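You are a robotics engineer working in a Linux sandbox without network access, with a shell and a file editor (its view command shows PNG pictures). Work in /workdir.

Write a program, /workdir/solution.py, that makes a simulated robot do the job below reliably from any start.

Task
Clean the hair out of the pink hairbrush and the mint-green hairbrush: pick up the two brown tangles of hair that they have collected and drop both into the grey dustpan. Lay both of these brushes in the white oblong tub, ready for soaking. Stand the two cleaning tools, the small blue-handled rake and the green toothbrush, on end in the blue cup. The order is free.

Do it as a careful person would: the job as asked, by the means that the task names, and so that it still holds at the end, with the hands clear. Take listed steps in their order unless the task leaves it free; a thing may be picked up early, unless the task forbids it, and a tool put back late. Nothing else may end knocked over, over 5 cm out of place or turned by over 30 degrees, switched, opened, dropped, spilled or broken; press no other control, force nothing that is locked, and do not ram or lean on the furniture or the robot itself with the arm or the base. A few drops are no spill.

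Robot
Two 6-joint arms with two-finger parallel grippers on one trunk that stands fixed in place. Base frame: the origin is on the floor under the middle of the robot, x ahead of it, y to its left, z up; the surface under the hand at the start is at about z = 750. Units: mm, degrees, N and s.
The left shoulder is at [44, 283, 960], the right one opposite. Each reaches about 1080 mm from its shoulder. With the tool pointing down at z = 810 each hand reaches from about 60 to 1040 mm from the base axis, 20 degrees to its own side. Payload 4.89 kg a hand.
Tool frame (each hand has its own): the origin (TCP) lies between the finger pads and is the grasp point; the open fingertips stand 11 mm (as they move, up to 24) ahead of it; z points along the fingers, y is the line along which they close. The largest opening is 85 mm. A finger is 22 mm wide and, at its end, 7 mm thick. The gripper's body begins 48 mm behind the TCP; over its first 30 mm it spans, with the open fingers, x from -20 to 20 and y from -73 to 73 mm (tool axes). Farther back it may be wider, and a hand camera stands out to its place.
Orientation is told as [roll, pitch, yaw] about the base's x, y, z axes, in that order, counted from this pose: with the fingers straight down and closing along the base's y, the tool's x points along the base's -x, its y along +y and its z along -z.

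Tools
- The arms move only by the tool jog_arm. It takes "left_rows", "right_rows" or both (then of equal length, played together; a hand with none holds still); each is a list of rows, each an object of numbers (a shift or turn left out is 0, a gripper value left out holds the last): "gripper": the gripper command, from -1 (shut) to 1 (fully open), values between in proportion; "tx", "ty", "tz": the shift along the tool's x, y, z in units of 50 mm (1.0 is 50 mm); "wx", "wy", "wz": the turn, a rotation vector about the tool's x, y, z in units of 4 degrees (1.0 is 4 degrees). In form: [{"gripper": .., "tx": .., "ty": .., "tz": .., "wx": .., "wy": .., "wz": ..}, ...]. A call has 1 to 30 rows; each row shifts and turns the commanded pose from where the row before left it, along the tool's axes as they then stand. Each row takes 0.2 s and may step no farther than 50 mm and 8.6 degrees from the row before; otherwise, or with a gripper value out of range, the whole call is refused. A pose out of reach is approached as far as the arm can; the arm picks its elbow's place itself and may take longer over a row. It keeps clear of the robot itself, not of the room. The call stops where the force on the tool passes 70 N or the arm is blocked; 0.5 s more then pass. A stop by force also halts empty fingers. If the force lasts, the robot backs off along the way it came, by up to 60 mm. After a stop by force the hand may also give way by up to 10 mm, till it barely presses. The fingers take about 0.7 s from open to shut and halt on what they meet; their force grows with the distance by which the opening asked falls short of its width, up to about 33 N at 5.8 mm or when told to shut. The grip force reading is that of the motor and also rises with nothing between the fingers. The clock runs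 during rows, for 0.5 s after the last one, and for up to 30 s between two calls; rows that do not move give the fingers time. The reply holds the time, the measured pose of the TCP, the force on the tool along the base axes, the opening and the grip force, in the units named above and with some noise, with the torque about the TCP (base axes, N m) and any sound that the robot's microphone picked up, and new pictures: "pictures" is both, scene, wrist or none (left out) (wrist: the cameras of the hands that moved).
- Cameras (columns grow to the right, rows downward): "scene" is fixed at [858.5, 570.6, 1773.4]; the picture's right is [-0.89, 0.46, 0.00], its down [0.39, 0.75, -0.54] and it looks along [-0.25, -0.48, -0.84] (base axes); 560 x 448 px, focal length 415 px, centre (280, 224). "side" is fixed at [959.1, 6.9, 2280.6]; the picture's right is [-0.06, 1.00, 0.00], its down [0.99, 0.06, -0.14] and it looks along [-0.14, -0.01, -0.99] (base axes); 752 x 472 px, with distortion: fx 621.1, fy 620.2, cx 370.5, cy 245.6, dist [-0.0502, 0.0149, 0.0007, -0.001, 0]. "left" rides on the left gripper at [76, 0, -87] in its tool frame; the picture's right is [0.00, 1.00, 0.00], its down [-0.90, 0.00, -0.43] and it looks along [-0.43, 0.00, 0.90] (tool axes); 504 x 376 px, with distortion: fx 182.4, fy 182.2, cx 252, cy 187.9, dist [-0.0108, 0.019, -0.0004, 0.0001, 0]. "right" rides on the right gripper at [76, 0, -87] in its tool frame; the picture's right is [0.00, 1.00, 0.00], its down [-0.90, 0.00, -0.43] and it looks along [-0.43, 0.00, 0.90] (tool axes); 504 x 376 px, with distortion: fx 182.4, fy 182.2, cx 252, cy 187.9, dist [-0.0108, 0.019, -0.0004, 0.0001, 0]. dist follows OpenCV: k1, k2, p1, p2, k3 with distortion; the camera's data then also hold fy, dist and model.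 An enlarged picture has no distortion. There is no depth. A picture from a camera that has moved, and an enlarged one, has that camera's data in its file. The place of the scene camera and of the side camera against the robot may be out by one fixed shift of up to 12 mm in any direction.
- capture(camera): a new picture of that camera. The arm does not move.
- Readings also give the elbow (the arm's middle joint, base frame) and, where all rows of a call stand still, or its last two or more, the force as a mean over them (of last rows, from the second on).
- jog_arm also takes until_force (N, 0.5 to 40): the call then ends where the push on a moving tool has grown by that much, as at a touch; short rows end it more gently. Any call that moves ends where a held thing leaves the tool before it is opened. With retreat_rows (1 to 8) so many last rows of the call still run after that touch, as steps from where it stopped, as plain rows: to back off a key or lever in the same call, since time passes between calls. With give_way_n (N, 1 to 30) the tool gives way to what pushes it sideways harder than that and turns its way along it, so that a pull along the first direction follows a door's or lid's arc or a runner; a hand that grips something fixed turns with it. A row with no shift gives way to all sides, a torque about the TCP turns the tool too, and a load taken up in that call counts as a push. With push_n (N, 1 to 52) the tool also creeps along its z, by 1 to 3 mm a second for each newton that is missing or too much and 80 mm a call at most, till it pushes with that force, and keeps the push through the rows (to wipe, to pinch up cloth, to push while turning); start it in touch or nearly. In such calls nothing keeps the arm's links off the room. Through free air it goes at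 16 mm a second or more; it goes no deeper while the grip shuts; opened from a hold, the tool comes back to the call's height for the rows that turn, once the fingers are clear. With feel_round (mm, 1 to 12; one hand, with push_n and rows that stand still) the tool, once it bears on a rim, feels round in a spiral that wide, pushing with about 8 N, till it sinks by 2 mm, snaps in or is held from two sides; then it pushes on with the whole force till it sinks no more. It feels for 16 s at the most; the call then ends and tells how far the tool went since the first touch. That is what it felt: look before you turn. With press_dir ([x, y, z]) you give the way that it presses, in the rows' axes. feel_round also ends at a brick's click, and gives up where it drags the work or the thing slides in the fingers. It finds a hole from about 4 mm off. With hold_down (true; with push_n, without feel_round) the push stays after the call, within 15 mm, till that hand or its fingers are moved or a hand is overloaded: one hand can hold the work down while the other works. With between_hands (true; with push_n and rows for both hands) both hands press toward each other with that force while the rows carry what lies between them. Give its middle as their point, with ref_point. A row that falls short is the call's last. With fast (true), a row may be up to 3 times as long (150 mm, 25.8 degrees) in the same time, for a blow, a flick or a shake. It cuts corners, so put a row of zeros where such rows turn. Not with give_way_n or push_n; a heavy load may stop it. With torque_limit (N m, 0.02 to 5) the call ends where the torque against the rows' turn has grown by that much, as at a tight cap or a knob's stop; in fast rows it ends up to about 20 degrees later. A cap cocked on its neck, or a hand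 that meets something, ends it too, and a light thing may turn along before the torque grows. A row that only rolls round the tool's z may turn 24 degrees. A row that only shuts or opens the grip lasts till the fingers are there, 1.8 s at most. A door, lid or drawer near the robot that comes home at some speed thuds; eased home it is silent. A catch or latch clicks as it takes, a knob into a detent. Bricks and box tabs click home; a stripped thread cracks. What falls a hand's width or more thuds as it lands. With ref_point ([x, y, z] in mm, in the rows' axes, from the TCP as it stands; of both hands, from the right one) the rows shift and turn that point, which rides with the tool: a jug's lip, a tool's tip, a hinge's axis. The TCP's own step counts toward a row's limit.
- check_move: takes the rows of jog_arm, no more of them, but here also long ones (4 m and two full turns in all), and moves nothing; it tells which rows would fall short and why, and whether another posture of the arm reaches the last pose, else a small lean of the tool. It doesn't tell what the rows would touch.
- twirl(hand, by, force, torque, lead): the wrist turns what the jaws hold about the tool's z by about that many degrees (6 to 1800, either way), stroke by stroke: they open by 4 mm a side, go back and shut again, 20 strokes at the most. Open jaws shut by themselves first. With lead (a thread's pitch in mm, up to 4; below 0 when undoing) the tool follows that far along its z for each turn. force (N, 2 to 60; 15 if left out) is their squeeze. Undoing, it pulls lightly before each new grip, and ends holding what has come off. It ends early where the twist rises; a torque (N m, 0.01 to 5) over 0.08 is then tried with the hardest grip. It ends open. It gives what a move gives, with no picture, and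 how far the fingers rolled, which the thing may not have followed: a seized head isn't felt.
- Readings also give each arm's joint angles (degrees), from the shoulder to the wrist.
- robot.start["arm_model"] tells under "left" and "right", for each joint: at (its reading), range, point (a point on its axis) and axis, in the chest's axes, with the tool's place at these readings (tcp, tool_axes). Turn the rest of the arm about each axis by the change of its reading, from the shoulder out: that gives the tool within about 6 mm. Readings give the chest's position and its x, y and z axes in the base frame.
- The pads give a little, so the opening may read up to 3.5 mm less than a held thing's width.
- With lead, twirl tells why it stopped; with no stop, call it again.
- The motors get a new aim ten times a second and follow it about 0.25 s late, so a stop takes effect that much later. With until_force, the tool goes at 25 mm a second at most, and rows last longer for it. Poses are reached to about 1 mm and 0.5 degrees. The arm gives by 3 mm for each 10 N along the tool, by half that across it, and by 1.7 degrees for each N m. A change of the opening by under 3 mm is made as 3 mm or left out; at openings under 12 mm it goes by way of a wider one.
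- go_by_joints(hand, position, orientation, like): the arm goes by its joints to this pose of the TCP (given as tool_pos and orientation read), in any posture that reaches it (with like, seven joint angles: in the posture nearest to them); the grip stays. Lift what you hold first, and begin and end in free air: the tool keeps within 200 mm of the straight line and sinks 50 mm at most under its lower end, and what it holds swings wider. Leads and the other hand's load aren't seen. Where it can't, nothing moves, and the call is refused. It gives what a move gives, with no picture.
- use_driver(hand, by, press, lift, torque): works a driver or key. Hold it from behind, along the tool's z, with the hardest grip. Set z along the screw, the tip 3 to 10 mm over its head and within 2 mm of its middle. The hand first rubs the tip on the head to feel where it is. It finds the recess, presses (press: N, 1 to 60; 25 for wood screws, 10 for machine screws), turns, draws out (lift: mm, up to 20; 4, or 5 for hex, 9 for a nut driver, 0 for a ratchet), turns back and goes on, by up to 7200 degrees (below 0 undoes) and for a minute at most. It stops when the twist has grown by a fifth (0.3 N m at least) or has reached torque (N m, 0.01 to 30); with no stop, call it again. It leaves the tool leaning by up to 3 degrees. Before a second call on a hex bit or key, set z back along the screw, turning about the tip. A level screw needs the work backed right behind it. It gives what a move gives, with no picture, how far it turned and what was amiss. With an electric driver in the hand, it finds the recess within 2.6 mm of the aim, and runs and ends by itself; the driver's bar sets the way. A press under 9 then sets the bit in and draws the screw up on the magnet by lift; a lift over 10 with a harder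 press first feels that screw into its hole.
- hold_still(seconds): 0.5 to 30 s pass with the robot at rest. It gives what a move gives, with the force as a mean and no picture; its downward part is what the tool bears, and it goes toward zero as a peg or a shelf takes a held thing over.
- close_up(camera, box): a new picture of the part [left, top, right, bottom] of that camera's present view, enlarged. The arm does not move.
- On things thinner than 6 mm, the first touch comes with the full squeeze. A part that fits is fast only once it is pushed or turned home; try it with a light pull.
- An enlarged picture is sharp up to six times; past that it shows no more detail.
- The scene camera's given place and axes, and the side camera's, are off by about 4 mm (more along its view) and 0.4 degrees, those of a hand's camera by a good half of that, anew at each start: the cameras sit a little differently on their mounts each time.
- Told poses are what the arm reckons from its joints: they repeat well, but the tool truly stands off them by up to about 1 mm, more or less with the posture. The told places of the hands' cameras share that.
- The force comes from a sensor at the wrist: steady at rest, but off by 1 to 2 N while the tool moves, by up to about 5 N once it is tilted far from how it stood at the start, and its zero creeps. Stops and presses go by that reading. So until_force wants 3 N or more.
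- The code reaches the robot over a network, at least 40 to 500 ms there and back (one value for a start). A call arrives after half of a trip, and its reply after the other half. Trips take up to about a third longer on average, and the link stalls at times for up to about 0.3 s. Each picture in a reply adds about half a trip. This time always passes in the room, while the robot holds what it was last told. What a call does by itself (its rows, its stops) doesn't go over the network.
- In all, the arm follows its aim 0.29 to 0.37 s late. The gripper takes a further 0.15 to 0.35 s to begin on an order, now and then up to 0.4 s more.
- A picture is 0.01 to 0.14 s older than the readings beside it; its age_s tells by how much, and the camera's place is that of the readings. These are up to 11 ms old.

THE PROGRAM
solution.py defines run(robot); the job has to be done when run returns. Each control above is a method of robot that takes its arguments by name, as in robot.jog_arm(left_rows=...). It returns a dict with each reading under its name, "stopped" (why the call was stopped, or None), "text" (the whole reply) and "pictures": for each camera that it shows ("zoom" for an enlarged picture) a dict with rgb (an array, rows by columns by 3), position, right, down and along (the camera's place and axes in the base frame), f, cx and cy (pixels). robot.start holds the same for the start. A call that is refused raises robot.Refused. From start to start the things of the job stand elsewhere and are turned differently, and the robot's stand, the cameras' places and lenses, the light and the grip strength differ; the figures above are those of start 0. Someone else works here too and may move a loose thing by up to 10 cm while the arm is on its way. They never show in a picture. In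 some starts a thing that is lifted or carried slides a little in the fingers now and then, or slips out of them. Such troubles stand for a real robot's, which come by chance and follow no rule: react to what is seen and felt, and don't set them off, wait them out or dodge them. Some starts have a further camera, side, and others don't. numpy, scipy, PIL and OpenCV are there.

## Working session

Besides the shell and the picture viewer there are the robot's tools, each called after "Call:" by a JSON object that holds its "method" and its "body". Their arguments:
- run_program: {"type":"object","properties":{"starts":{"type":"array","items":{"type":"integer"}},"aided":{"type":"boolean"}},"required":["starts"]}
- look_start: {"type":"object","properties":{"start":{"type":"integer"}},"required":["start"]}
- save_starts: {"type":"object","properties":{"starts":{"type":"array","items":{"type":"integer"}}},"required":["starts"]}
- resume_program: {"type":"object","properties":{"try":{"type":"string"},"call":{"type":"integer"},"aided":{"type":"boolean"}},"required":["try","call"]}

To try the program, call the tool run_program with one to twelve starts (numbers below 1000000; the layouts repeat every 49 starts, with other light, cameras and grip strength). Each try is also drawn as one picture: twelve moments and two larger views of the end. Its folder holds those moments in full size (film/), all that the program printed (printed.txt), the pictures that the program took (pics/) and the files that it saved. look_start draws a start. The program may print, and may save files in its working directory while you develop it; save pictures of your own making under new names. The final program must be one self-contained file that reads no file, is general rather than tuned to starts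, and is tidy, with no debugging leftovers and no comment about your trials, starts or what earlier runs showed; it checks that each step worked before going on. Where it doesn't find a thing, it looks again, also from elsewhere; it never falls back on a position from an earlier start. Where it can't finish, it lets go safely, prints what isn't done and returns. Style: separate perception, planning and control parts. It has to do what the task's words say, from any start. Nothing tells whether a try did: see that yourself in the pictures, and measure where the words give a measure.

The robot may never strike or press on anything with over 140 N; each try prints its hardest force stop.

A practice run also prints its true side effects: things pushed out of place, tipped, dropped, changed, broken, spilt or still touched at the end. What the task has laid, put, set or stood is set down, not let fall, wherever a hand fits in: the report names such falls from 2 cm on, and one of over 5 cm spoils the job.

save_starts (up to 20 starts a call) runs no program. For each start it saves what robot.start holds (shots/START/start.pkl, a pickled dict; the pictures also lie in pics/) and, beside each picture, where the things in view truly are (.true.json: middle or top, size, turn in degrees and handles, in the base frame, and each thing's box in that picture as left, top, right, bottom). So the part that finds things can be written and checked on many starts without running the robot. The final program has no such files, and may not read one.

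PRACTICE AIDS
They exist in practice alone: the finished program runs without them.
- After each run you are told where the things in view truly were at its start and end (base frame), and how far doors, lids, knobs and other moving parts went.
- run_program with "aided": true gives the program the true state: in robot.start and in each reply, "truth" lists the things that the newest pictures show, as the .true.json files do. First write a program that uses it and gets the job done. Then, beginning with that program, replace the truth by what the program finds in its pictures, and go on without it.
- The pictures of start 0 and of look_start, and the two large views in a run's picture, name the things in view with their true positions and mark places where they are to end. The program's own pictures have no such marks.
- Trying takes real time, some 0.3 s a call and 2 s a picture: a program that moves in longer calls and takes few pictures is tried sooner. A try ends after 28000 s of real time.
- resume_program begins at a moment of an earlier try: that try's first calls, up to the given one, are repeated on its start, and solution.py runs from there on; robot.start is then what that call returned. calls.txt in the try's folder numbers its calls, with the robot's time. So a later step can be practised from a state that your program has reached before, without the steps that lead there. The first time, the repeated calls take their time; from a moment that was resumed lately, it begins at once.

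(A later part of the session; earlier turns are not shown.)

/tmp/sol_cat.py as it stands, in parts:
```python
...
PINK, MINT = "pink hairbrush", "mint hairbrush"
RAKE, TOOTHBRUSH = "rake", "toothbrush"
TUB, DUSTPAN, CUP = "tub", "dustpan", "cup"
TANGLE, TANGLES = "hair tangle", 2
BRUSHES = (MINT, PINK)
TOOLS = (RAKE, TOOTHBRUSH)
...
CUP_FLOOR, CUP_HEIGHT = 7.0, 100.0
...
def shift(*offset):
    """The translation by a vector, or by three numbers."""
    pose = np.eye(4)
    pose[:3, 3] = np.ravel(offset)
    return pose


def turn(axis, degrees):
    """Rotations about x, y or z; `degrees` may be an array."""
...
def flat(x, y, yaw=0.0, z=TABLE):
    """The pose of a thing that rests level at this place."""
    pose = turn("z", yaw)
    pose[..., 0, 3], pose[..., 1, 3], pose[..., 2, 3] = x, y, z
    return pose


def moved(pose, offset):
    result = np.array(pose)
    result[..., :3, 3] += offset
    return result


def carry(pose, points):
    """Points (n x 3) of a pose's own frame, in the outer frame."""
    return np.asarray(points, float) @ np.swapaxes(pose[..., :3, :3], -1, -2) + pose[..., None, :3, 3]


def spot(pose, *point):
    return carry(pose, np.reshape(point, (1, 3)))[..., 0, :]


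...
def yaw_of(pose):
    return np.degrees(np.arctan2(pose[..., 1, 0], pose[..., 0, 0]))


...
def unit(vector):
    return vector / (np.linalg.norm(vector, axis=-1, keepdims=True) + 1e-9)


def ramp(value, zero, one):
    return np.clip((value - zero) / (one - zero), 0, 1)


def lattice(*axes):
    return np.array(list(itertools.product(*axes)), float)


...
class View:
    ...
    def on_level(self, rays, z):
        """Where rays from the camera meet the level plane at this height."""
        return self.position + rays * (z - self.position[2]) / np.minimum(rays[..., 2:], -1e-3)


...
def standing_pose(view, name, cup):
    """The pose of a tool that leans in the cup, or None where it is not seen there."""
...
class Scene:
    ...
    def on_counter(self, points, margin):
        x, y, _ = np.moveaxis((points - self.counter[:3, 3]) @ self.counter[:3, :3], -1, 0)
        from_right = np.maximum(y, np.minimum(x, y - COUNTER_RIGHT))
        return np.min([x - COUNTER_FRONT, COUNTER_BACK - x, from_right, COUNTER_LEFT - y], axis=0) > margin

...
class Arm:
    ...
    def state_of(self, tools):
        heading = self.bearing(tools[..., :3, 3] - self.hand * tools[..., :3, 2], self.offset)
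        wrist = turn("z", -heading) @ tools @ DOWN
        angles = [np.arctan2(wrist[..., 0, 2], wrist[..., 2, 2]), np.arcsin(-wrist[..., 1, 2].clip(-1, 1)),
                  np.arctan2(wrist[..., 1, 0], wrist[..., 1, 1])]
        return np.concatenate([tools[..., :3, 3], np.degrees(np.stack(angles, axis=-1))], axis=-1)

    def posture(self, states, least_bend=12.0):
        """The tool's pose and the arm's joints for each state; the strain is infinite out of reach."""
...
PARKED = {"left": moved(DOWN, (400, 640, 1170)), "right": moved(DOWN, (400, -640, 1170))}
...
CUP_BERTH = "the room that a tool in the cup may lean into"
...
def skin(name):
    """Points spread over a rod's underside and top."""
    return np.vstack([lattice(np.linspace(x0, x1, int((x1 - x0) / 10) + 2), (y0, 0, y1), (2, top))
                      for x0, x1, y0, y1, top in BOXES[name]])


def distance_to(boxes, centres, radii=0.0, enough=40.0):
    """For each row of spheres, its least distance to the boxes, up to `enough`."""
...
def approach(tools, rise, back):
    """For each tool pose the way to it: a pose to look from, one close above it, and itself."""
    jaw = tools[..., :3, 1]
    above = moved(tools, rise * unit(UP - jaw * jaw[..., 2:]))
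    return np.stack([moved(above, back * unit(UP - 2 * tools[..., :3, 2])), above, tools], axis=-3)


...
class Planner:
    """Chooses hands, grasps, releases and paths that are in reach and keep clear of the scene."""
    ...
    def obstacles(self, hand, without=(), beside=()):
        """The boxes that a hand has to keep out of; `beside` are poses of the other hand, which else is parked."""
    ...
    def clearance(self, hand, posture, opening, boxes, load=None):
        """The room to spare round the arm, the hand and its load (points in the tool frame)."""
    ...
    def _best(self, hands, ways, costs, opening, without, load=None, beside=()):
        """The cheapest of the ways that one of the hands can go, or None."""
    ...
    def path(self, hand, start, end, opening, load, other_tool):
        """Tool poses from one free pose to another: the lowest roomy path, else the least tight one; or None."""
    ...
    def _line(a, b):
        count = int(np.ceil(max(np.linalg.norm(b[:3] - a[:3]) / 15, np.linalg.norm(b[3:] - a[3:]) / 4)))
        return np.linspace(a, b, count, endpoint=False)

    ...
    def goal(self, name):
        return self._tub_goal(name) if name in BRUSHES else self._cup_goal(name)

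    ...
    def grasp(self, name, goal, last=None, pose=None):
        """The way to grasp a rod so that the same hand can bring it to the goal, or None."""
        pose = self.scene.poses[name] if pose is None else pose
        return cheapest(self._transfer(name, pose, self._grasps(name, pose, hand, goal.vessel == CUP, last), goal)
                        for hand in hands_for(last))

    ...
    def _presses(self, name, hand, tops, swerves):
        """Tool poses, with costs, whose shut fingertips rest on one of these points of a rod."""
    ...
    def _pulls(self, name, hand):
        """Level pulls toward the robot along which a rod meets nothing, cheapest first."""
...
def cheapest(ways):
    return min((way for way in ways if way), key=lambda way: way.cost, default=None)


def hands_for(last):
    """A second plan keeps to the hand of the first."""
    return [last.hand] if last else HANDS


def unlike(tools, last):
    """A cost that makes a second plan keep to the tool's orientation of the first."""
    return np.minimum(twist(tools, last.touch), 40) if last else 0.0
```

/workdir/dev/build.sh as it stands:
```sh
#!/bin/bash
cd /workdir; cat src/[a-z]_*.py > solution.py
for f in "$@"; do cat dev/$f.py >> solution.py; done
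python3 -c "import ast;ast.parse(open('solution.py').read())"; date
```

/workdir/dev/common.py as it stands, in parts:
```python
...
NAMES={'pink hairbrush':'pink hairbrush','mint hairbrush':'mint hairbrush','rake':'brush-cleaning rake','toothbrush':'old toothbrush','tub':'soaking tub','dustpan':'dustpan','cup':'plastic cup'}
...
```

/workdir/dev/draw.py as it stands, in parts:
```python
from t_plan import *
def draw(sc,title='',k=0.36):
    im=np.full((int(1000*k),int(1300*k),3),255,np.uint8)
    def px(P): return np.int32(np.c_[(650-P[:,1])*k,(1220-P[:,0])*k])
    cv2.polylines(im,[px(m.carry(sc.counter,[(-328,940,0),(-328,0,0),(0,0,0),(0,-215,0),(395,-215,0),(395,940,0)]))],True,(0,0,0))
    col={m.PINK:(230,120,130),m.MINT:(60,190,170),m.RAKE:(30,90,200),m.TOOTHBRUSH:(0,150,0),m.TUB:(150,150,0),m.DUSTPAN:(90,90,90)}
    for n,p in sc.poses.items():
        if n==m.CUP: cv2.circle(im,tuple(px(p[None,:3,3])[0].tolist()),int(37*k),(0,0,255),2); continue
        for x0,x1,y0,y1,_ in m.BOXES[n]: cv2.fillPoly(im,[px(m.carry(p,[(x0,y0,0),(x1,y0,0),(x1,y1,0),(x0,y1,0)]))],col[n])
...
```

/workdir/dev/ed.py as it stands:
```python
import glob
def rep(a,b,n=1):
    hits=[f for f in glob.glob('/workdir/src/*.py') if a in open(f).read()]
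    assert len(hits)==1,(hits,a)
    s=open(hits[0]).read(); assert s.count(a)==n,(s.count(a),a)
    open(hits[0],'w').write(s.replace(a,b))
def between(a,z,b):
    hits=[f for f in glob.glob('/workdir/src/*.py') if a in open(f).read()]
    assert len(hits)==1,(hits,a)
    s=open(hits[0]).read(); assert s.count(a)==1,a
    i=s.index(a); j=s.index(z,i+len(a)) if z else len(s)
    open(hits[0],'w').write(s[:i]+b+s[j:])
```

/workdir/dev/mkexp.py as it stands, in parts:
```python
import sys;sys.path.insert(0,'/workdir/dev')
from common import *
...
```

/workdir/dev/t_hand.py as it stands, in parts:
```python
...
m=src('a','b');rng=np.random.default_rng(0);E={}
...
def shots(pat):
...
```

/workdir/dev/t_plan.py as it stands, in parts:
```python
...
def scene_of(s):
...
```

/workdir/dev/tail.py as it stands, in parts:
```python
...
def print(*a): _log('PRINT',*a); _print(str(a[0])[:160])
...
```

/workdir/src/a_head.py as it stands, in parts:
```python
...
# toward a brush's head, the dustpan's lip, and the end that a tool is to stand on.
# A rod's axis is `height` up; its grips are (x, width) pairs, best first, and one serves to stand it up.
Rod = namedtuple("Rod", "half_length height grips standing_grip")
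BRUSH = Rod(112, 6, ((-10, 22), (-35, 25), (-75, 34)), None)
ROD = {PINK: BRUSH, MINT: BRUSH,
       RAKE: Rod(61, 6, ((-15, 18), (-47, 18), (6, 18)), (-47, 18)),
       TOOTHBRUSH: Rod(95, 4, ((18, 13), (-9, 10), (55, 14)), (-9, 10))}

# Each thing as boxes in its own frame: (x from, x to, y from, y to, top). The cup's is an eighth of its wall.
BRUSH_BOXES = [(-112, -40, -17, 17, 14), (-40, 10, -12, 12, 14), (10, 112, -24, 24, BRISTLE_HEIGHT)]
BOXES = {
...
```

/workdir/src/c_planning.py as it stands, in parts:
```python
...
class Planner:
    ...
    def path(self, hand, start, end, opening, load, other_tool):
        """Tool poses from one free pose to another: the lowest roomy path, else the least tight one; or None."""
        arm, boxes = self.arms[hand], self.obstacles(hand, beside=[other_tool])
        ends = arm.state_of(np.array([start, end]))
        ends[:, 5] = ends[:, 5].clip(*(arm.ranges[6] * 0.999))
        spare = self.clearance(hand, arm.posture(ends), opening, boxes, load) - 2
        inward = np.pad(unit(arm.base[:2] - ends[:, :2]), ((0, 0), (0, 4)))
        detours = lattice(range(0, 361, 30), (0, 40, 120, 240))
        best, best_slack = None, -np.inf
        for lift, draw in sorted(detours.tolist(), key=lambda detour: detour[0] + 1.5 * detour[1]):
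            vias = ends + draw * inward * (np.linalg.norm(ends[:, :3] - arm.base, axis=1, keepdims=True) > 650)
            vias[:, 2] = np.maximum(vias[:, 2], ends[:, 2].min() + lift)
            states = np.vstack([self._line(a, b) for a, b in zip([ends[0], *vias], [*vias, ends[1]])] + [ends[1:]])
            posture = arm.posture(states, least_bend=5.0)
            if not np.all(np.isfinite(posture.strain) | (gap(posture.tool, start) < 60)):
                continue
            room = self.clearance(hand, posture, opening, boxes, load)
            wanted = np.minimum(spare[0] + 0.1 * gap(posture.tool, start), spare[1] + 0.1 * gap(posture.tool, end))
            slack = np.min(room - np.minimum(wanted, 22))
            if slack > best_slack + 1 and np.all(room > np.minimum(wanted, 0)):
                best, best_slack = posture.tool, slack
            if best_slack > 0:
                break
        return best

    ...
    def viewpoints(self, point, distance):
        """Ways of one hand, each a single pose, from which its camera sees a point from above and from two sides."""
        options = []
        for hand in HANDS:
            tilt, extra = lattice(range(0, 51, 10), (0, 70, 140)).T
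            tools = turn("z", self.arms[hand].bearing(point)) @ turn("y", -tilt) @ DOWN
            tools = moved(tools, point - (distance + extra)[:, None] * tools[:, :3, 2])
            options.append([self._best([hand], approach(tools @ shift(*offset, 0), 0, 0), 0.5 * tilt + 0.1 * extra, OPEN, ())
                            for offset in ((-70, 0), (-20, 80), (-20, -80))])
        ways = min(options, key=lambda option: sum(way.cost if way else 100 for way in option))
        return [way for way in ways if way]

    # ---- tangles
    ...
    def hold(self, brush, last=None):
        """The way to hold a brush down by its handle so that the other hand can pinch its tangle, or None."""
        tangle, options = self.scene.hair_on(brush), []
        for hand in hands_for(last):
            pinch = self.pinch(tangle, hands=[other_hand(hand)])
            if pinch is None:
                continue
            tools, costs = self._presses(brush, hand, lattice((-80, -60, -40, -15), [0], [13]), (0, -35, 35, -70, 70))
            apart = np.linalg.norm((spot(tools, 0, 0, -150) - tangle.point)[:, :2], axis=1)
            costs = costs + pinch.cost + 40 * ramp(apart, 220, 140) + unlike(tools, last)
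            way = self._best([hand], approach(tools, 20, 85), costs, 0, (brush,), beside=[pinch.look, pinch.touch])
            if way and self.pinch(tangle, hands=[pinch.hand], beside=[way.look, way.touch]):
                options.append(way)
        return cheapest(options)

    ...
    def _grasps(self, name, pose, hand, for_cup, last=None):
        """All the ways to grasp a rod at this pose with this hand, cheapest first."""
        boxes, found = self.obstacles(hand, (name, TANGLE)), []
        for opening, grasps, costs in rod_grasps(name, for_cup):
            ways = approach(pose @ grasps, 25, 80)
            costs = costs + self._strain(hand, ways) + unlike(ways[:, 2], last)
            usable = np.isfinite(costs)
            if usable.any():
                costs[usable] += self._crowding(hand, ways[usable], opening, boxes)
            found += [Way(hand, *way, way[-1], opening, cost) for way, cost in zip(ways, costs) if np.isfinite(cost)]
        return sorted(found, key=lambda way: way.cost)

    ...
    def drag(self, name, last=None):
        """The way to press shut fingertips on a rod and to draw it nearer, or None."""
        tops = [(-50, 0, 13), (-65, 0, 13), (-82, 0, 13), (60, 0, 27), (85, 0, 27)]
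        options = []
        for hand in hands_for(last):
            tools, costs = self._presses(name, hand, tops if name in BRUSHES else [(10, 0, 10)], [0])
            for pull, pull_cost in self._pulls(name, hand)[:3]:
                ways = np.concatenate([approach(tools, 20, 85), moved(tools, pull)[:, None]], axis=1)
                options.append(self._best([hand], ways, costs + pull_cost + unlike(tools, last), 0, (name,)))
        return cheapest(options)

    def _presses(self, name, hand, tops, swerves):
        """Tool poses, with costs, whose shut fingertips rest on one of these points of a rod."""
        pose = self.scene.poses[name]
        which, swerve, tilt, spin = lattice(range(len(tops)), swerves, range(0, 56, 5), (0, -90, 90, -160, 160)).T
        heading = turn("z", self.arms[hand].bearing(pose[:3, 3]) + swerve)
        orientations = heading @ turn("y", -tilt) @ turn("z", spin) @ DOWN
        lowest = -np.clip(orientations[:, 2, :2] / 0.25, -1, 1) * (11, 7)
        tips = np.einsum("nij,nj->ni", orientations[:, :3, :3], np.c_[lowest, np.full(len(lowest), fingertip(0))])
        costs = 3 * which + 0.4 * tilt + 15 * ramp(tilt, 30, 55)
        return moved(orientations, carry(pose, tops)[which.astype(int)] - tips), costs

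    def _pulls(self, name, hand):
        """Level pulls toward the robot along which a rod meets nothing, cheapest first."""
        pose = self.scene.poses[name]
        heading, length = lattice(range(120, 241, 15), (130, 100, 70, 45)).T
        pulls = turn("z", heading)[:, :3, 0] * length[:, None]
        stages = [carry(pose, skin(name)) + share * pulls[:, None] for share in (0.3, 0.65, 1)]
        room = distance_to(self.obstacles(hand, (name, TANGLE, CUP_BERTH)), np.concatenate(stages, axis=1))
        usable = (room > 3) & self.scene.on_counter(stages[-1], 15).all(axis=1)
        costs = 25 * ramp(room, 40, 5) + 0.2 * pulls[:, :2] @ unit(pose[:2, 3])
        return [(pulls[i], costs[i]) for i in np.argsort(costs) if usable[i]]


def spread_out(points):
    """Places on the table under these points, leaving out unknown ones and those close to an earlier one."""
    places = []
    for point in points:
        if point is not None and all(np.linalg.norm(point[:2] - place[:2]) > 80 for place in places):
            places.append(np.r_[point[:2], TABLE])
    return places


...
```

```bash
cd /workdir && cat > /tmp/e4.py <<'EOF'
import sys; sys.path.insert(0,'/workdir/dev')
from ed import *
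between('''# A rod's axis is `height` up;''','''
# Each thing as boxes''','''# A rod's axis is `height` up; its grips are (x, width) pairs, best first, and one serves to stand it up.
# Its tops are (x, height) pairs: places where a fingertip can press on it.
Rod = namedtuple("Rod", "half_length height grips standing_grip tops")
BRUSH = Rod(112, 6, ((-10, 22), (-35, 25), (-75, 34)), None, ((-50, 13), (-80, 13), (-20, 13), (60, 27), (85, 27)))
ROD = {PINK: BRUSH, MINT: BRUSH,
       RAKE: Rod(61, 6, ((-15, 18), (-47, 18), (6, 18)), (-47, 18), ((-15, 12), (-45, 12), (10, 12), (38, 9))),
       TOOTHBRUSH: Rod(95, 4, ((18, 13), (-9, 10), (55, 14)), (-9, 10), ((15, 9), (45, 9), (75, 9), (-45, 6)))}
''')
rep('''        tops = [(-50, 0, 13), (-65, 0, 13), (-82, 0, 13), (60, 0, 27), (85, 0, 27)]
        options = []
        for hand in hands_for(last):
            tools, costs = self._presses(name, hand, tops if name in BRUSHES else [(10, 0, 10)], [0])
            for pull, pull_cost in self._pulls(name, hand)[:3]:
                ways = np.concatenate([approach(tools, 20, 85), moved(tools, pull)[:, None]], axis=1)
                options.append(self._best([hand], ways, costs + pull_cost + unlike(tools, last), 0, (name,)))
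        return cheapest(options)
''','''        options = []
        for hand in hands_for(last):
            tools, costs = self._presses(name, hand, ROD[name].tops)
            for pull, pull_cost in self._pulls(name, hand)[:8]:
                ways = np.concatenate([approach(tools, 20, 85), moved(tools, pull)[:, None]], axis=1)
                options.append(self._best([hand], ways, costs + pull_cost + unlike(tools, last), 0, (name, CUP_BERTH)))
                if options[-1]:
                    break
        return cheapest(options)
''')
rep('''"""The way to press shut fingertips on a rod and to draw it nearer, or None."""''','''"""The way to press shut fingertips on a rod and to draw it nearer and into the open, or None."""''')
rep('''def _presses(self, name, hand, tops, swerves):''','''def _presses(self, name, hand, tops):''')
rep('''        which, swerve, tilt, spin = lattice(range(len(tops)), swerves, range(0, 56, 5), (0, -90, 90, -160, 160)).T
''','''        which, swerve, tilt, spin = lattice(range(len(tops)), (0, -35, 35, -70, 70), range(0, 56, 5),
                                            (0, -90, 90, -160, 160)).T
''')
rep('''        return moved(orientations, carry(pose, tops)[which.astype(int)] - tips), costs
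''','''        return moved(orientations, carry(pose, np.insert(tops, 1, 0, axis=1))[which.astype(int)] - tips), costs
''')
rep('''self._presses(brush, hand, lattice((-80, -60, -40, -15), [0], [13]), (0, -35, 35, -70, 70))''','''self._presses(brush, hand, lattice((-80, -60, -40, -15), [13]))''')
between('''        """Level pulls toward the robot''','''

def spread_out''','''        """Level pulls along which a rod meets nothing, cheapest first."""
        pose, boxes = self.scene.poses[name], self.obstacles(hand, (name, TANGLE, CUP_BERTH))
        heading, length = lattice(range(0, 360, 15), (130, 100, 70, 45)).T
        pulls = turn("z", heading)[:, :3, 0] * length[:, None]
        stages = [carry(pose, skin(name)) + share * pulls[:, None] for share in (0.25, 0.5, 0.75, 1)]
        room = np.array([distance_to(boxes, stage, enough=70.0) for stage in stages])
        usable = (room.min(axis=0) > 3) & self.scene.on_counter(stages[-1], 15).all(axis=1)
        remoteness = np.maximum(np.linalg.norm(pose[:2, 3] + pulls[:, :2], axis=1) - 650, 0)
        costs = 15 * ramp(room[-1], 70, 5) + 10 * ramp(room.min(axis=0), 20, 3) + 0.2 * remoteness + 0.02 * length
        return [(pulls[i], costs[i]) for i in np.argsort(costs) if usable[i]]
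''')
rep('''        inward = np.pad(unit(arm.base[:2] - ends[:, :2]), ((0, 0), (0, 4)))
''','''        is_far = np.linalg.norm(ends[:, :3] - arm.base, axis=1, keepdims=True) > 650
        easier = np.pad(unit(arm.base[:2] - ends[:, :2]), ((0, 0), (0, 4))) * np.where(is_far, 1, -0.7)
''')
rep('''            vias = ends + draw * inward * (np.linalg.norm(ends[:, :3] - arm.base, axis=1, keepdims=True) > 650)
''','''            vias = ends + draw * easier
''')
rep('''        boxes, found = self.obstacles(hand, (name, TANGLE)), []''','''        boxes, found = self.obstacles(hand, (name, TANGLE, CUP_BERTH)), []''')
EOF
python3 /tmp/e4.py; grep -n "CUP_BERTH" src/*.py; cd dev; (timeout 1500 python3 t_stress.py move 0 140 > /tmp/p1 2>&1 & timeout 1500 python3 t_stress.py fall 0 240 > /tmp/p2 2>&1; wait; cat /tmp/p1 /tmp/p2)
```

```text
src/c_planning.py:93:CUP_BERTH = "the room that a tool in the cup may lean into"
src/c_planning.py:185:                if CUP_BERTH not in without:
src/c_planning.py:385:        without = (name, TANGLE, CUP_BERTH) if goal.vessel == CUP else (name, TANGLE)
src/c_planning.py:408:        boxes, found = self.obstacles(hand, (name, TANGLE, CUP_BERTH)), []
src/c_planning.py:474:                options.append(self._best([hand], ways, costs + pull_cost + unlike(tools, last), 0, (name, CUP_BERTH)))
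src/c_planning.py:493:        pose, boxes = self.scene.poses[name], self.obstacles(hand, (name, TANGLE, CUP_BERTH))
Still running in the background as job /tmp/bash_jobs.1000/eea86816559b (pid 6472).
```

```bash
cd /workdir/dev && cat > t_cup.py <<'EOF'
from t_hand import *
import sys
row=[];last=None
for r,i,p,TR,V in shots(sys.argv[1:]):
    if ('look_into_cup' in p['tag'] or 'leave_in_cup' in p['tag']) and p['f']>250 and 'cup' in p['poses'] and i<150:
        v=V();cup=m.flat(*TR['plastic cup']['centre'][:2]);rim=m.spot(cup,0,0,100)
        d=np.linalg.norm(v.on_level(v.rays,rim[2])-rim,axis=2);k=((rim-v.position)@v.axes[2])**2/np.prod(v.focal);o=''
        for n,c in(('rake',v.maps['steel']*(d<36)),('toothbrush',(v.maps['green']+v.maps['white'])*(d<29))):
            t=TR[NAMES[n]];q=m.standing_pose(v,n,cup);tr=t['centre'][2]>790; e=''
            if tr and q is not None: x,y=rim[:2]-t['centre'][:2]; e='/%d'%((m.yaw_of(q)-np.degrees(np.arctan2(y,x))+180)%360-180)
            o+=' %s%d%s%s'%(n[0].upper() if tr else n[0],k*(c*(c>.5)).sum(),e,'' if tr==(q is not None) else '!!')
        if last!=(r,i-2): print('\n'+r,i,end='')
        print(' |'+o,end='');last=(r,i)
EOF
python3 t_cup.py 016 013
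```

```text
013_start0 65 | R416/-6 t0 | R637/-6 t0 | R496/8 t0
013_start0 76 | R547/-6 T318/-5 | R760/128 T360/-5 | R665/8 T340/-5
013_start1 104 | r38 T454/25 | r34 T508/10 | r22 T385/25
013_start10 43 | R514/-9 t0 | R275/5 t1 | R608/-9 t0
013_start10 83 | R411/-8 T263/-15 | R276/-8 T405/44 | R372/-8 T308/-60
013_start10 105 | R363/-8 T254/0 | R275/-8 T397/44 | R392/6 T293/-60
013_start10 127 | R426/-8 T255/0 | R263/-8 T408/44 | R387/6 T295/-60
013_start10 149 | R374/-8 T261/0
013_start2 33 | R518/5 t0 | R291/5 t3 | R626/-9 t0
013_start2 44 | R549/15 T137/-8 | R382/15 T82/6 | R607/0 T151/-38
013_start2 66 | R562/15 T132/-8 | R389/15 T80/6 | R609/0 T144/-38
013_start2 88 | R551/15 T137/-8 | R369/15 T80/6 | R590/0 T143/-38
013_start2 110 | R533/15 T137/-8 | R405/15 T81/6 | R602/0 T144/-38
013_start2 132 | R545/15 T139/-8 | R369/15 T89/6 | R610/0 T146/-38
013_start20 33 | R484/3 t0 | R274/3 t5 | R554/-11 t0
013_start20 67 | R643/3 T83/8 | R343/18 T269/8 | R664/-11 T68!!
013_start4 42 | R645/-4 t0 | R318/-4 t0 | R734/-4 t0
013_start7 38 | R425/2 t0 | R419/-12 t0 | R361/2 t0
013_start7 68 | R485/-5 T337/2 | R551/-5 T373/2 | R524/9 T367/-12
013_start8 55 | R286/-11 t1 | R393/3 t0 | R420/-26 t0
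013_start8 66 | R362/-11 T262/3 | R526/3 T350/3 | R530/-26 T275/3
016_start0 48 | R493/-15 t0 | R705/120 t0 | R583/0 t0
016_start0 59 | R601/-15 T310/-5 | R675/0 T296/9 | R697/0 T317/-5
016_start1 47 | R448/-9 t0 | R261/-9 t0 | R604/-9 t0
016_start1 59 | R530/-4 t0 | R265/-4 t0 | R646/-19 t0
016_start10 53 | R523/4 t0 | R305/4 t0 | R630/-10 t0
016_start10 69 | R515/3 t1 | R398/3 t0 | R664/-11 t0
016_start10 91 | R569/-5 t0 | R435/-5 t0 | R687/-5 t0
016_start13 71 | R278/-6 t0 | R328/8 t0 | R346/-21 t0
016_start13 87 | R259/-15 t0 | R323/0 t0 | R368/-30 t0
016_start13 113 | R262/-11 t0 | R336/-11 t0 | R331/-26 t0
016_start15 139 | R480/-6 t0 | R496/-6 t0 | R464/8 t0
016_start19 83 | R462/0 t0 | R438/0 t0 | R365/0 t0
016_start19 94 | R494/5 T360/160 | R423/5 T274/115 | R431/5 T305/-154
016_start23 69 | R482/6 t0 | R477/6 t0 | R398/-23 t0
016_start23 96 | R490/6 t0 | R472/6 t0 | R395/-23 t0
016_start23 118 | R466/6 t0 | R479/6 t0 | R403/-23 t0
016_start23 140 | R466/6 t0 | R477/6 t0 | R397/-23 t0
016_start29 131 | R512/-2 t0 | R427/12 t0 | R470/-17 t0
016_start29 142 | R351/-3 T337/-10 | R525/-3 T264/64 | R400/-3 T329/-70
016_start3 58 | R574/5 t0 | R280/5 t1 | R649/-9 t0
016_start3 69 | R647/15 T99/1 | R387/15 T80/31 | R702/0 T92/-13
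016_start4 43 | R533/0 t0 | R281/-15 t0 | R651/-15 t0
016_start4 74 | R670/0 T150/-4 | R388/-15 T340/-4 | R811/-15 T104/10
016_start8 62 | R229/-15 t0 | R309/0 t0 | R358/-15 t0
016_start8 73 | R237/-8 t0 | R296/6 t0 | R387/-23 t0
016_start8 94 | R352/-3 t0 | R290/-3 t0 | R448/-18 t0
```

```bash
cd /workdir && cat /tmp/p1 /tmp/p2; cat > /tmp/e5.py <<'EOF'
import sys; sys.path.insert(0,'/workdir/dev')
from ed import *
between('''def standing_pose(view, name, cup):''','''

Tangle = namedtuple''','''def standing_pose(views, name, cup):
    """The pose of a tool that leans in the cup, by where it shows in the cup's mouth; None where it doesn't."""
    rim, rod = spot(cup, 0, 0, CUP_HEIGHT), ROD[name]
    poses = (cup @ turn("z", np.arange(0, 360, 10)) @ shift(-17, 0, CUP_FLOOR) @ turn("y", 116)
             @ shift(-rod.half_length, 0, -rod.height))
    colours, least_area, stretch = {RAKE: (["steel"], 100, range(-60, 19, 4)),
                                    TOOTHBRUSH: (["green", "white"], 40, range(-20, 70, 4))}[name]
    handle = carry(poses, lattice(stretch, [0], [rod.height]))

    def in_mouth(view, rays):
        return np.linalg.norm(view.on_level(rays, rim[2]) - rim, axis=-1) < (36 if name == RAKE else 29)

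    agreement = []
    for view in views:
        colour = sum(view.maps[each] for each in colours) * in_mouth(view, view.rays)
        colour[colour < 0.5] = 0
        if colour.sum() * ((rim - view.position) @ view.axes[2]) ** 2 / np.prod(view.focal) > least_area:
            rays = handle - view.position
            expected = unit(np.sum(rays * in_mouth(view, rays)[..., None], axis=1))
            agreement.append(expected @ unit(np.tensordot(colour, view.rays, 2)))
    return poses[np.argmax(sum(agreement))] if agreement else None
''')
between('''        self.standing = {}
        for name, view in itertools.product(TOOLS, views):''','''
    def is_seen''','''        poses = {name: standing_pose(views, name, self.poses[CUP]) for name in TOOLS if name not in self.poses}
        self.standing = {name: pose for name, pose in poses.items() if pose is not None}
''')
EOF
python3 /tmp/e5.py; cd dev; cat > t_cup.py <<'EOF'
from t_hand import *
import sys
vs=[];last=None
for r,i,p,TR,V in shots(sys.argv[1:]):
    if ('look_into_cup' in p['tag'] or 'leave_in_cup' in p['tag']) and p['f']>250 and 'cup' in p['poses'] and i<150:
        if last!=(r,i-2): vs=[]
        last=(r,i); vs.append(V())
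        if len(vs)<3: continue
        cup=m.flat(*TR['plastic cup']['centre'][:2]);rim=m.spot(cup,0,0,100);o=''
        for n in m.TOOLS:
            t=TR[NAMES[n]];q=m.standing_pose(vs,n,cup);tr=t['centre'][2]>790; e='';A=[]
            for v in vs:
                d=np.linalg.norm(v.on_level(v.rays,rim[2])-rim,axis=2);k=((rim-v.position)@v.axes[2])**2/np.prod(v.focal)
                c=v.maps['steel']*(d<36) if n=='rake' else (v.maps['green']+v.maps['white'])*(d<29); A.append(int(k*(c*(c>.5)).sum()))
            if tr and q is not None: x,y=rim[:2]-t['centre'][:2]; a=np.degrees(np.arctan2(y,x)); e=' z%d dir%d err%d'%(t['centre'][2],a,(m.yaw_of(q)-a+180)%360-180)
            o+=' | %s%s%s%s'%(n[0].upper() if tr else n[0],A,e,'' if tr==(q is not None) else '!!')
        print(r,i,o)
EOF
python3 t_cup.py 016
```

```text
5 5 rake path0
40 5 rake path0
Counter({'relay': 117, 'drag': 22, 'upright toothbrush': 1})
016_start0 52  | R[493, 705, 583] z810 dir0 err0 | t[0, 0, 0]
016_start0 63  | R[601, 675, 697] z810 dir0 err0 | T[310, 296, 317] z848 dir170 err0
016_start1 51  | R[448, 261, 604] z808 dir-35 err-4 | t[0, 0, 0]
016_start1 63  | R[530, 265, 646] z808 dir-40 err-9 | t[0, 0, 0]
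016_start10 57  | R[523, 305, 630] z808 dir-49 err-10 | t[0, 0, 0]
016_start10 73  | R[515, 398, 664] z808 dir-63 err-6 | t[1, 0, 0]
016_start10 95  | R[569, 435, 687] z808 dir-69 err-10 | t[0, 0, 0]
016_start13 75  | R[278, 328, 346] z808 dir6 err-6 | t[0, 0, 0]
016_start13 91  | R[259, 323, 368] z808 dir0 err-10 | t[0, 0, 0]
016_start13 117  | R[262, 336, 331] z808 dir11 err-11 | t[0, 0, 0]
016_start15 143  | R[480, 496, 464] z808 dir6 err-6 | t[0, 0, 0]
016_start19 87  | R[462, 438, 365] z808 dir0 err0 | t[0, 0, 0]
016_start19 98  | R[494, 423, 431] z808 dir-5 err5 | T[360, 274, 305] z843 dir19 err160
016_start23 73  | R[482, 477, 398] z811 dir-21 err-28 | t[0, 0, 0]
016_start23 100  | R[490, 472, 395] z811 dir-21 err-18 | t[0, 0, 0]
016_start23 122  | R[466, 479, 403] z811 dir-21 err-18 | t[0, 0, 0]
016_start23 144  | R[466, 477, 397] z811 dir-21 err-18 | t[0, 0, 0]
016_start29 135  | R[512, 427, 470] z808 dir-12 err2 | t[0, 0, 0]
016_start29 146  | R[351, 525, 400] z808 dir-11 err1 | T[337, 264, 329] z843 dir10 err-10
016_start3 62  | R[574, 280, 649] z808 dir-35 err-4 | t[0, 1, 0]
016_start3 73  | R[647, 387, 702] z808 dir-45 err4 | T[99, 80, 92] z840 dir13 err6
016_start4 47  | R[533, 281, 651] z810 dir-45 err-5 | t[0, 0, 0]
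016_start4 78  | R[670, 388, 811] z810 dir-45 err-5 | T[150, 340, 104] z849 dir139 err0
016_start8 66  | R[229, 309, 358] z808 dir0 err-10 | t[0, 0, 0]
016_start8 77  | R[237, 296, 387] z808 dir-6 err-13 | t[0, 0, 0]
016_start8 98  | R[352, 290, 448] z808 dir-26 err-13 | t[0, 0, 0]
```

```bash
cd /workdir/dev && sed -i 's/range(-20, 70, 4))}\[name\]/range(-94, 70, 4))}[name]/' ../src/b_perception.py && cat > /tmp/t.py <<'EOF'
import sys; sys.path.insert(0,'/workdir/dev')
from t_stress import *
np.set_printoptions(suppress=True,precision=0,linewidth=200)
st,sc=scene_of(5); P=m.Planner(st,sc); w=P.grasp('rake',P.goal('rake')); a=P.arms[w.hand]
print(a.ranges, a.state_of(m.PARKED['left']), a.state_of(w.look))
print(P.path(w.hand,m.PARKED[w.hand],w.look,85,None,m.PARKED['right']) is None)
s=P._line(a.state_of(m.PARKED[w.hand]),a.state_of(w.look)); po=a.posture(s); print(np.linalg.norm((po.wrist-a.base)[:,:2],axis=1))
EOF
python3 /tmp/t.py; python3 t_cup.py 016 | grep "T\["; cat /tmp/p1
```

```text
[[-166.  166.]
 [ -91.  108.]
 [   4.   -4.]
 [   6.  160.]
 [ -62.  269.]
 [-166.  166.]
 [-171.  171.]] [ 400.  640. 1170.   -0.   -0.  -52.] [ 244.    8.  877.  -21.   19. -141.]
True
[282. 270. 259. 248. 237. 226. 216. 206. 197. 188. 179. 171. 163. 156. 149. 143. 138. 133. 129. 126. 123. 121. 120. 120. 120. 121. 122. 125. 127. 131. 135. 139. 144. 150. 156. 162. 169. 176. 183.
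 191. 199. 207. 216. 225. 234. 243. 252. 262.]
016_start0 63  | R[601, 675, 697] z810 dir0 err0 | T[310, 296, 317] z848 dir170 err0
016_start19 98  | R[494, 423, 431] z808 dir-5 err5 | T[360, 274, 305] z843 dir19 err160
016_start29 146  | R[351, 525, 400] z808 dir-11 err1 | T[337, 264, 329] z843 dir10 err-10
016_start3 73  | R[647, 387, 702] z808 dir-45 err4 | T[99, 80, 92] z840 dir13 err6
016_start4 78  | R[670, 388, 811] z810 dir-45 err-5 | T[150, 340, 104] z849 dir139 err0
5 5 rake path0
40 5 rake path0
```

```bash
cd /workdir/dev && cat >> /tmp/t.py <<'EOF'
ends=a.state_of(np.array([m.PARKED['left'],w.look])); e=np.pad(m.unit(a.base[:2]-ends[:,:2]),((0,0),(0,4)))*-0.7; boxes=P.obstacles('left')
for lift,draw in ((0,40),(0,120),(60,120),(0,240)):
    v=ends+draw*e; v[:,2]=np.maximum(v[:,2],ends[:,2].min()+lift)
    s=np.vstack([P._line(x,y) for x,y in zip([ends[0],*v],[*v,ends[1]])]+[ends[1:]]); po=a.posture(s)
    print(lift,draw,np.linalg.norm((po.wrist-a.base)[:,:2],axis=1).min(),np.isinf(po.strain).sum(),P.clearance('left',po,85,boxes)[-12:])
EOF
python3 /tmp/t.py | tail -4; ps aux | grep t_stress | head -3
```

```text
0 40 139.00377352662085 0 [40. 40. 40. 40. 37. 29. 21. 13.  6. -1. -1.  2.]
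0 120 177.2352163484508 0 [30. 23. 17. 12.  8.  5. -1. -4. -3. -1. -1.  2.]
60 120 177.18444031938986 0 [24. 17. 12.  8.  5. -0. -3. -4. -2. -1. -1.  2.]
0 240 233.8450215544796 0 [32. 29. 23. 17. 11.  5. -1. -4. -3. -1. -1.  2.]
agent     6478  0.0  0.0   7696  3188 ?        S    04:38   0:00 timeout 1500 python3 t_stress.py move 0 140
agent     6883  0.0  0.0   4320  2688 ?        S    05:00   0:00 grep t_stress
```

```bash
cd /workdir && cat > /tmp/e6.py <<'EOF'
import sys; sys.path.insert(0,'/workdir/dev')
from ed import *
between('''        is_far = np.linalg.norm(ends[:, :3] - arm.base''','''            posture = arm.posture(states, least_bend=5.0)''','''        detours = lattice(range(0, 361, 30), (0, 40, 120, 240))
        best, best_slack = None, -np.inf
        for lift, swerve in sorted(detours.tolist(), key=lambda detour: detour[0] + 1.5 * detour[1]):
            states = self._detour(arm.base, ends, lift, swerve)
''')
between('''    @staticmethod
    def _line(a, b):''','''    def viewpoints''','''    @staticmethod
    def _detour(shoulder, ends, lift, swerve):
        """States between two ends: raised, and drawn in where they are far out, else bowed out round the shoulder."""
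        is_far = np.linalg.norm(ends[:, :3] - shoulder, axis=1, keepdims=True) > 650
        first, last = vias = ends.copy()
        vias[:, :2] += swerve * is_far * unit(shoulder[:2] - ends[:, :2])
        vias[:, 2] = np.maximum(vias[:, 2], ends[:, 2].min() + lift)
        middle = vias.mean(axis=0)
        middle[:2] += swerve * ~is_far.any() * unit(middle[:2] - shoulder[:2])
        legs = []
        for a, b in itertools.pairwise([ends[0], first, middle, last, ends[1]]):
            count = int(np.ceil(max(np.linalg.norm(b[:3] - a[:3]) / 15, np.linalg.norm(b[3:] - a[3:]) / 4)))
            legs.append(np.linspace(a, b, count, endpoint=False))
        return np.vstack(legs + [ends[1:]])

''')
EOF
python3 /tmp/e6.py; cd dev; python3 t_stress.py move 5 6; sleep 200; cat /tmp/p1; cd ..; dev/build.sh tail
```

```text
Counter()
5 5 rake path0
40 5 rake path0
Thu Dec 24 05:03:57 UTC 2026
```

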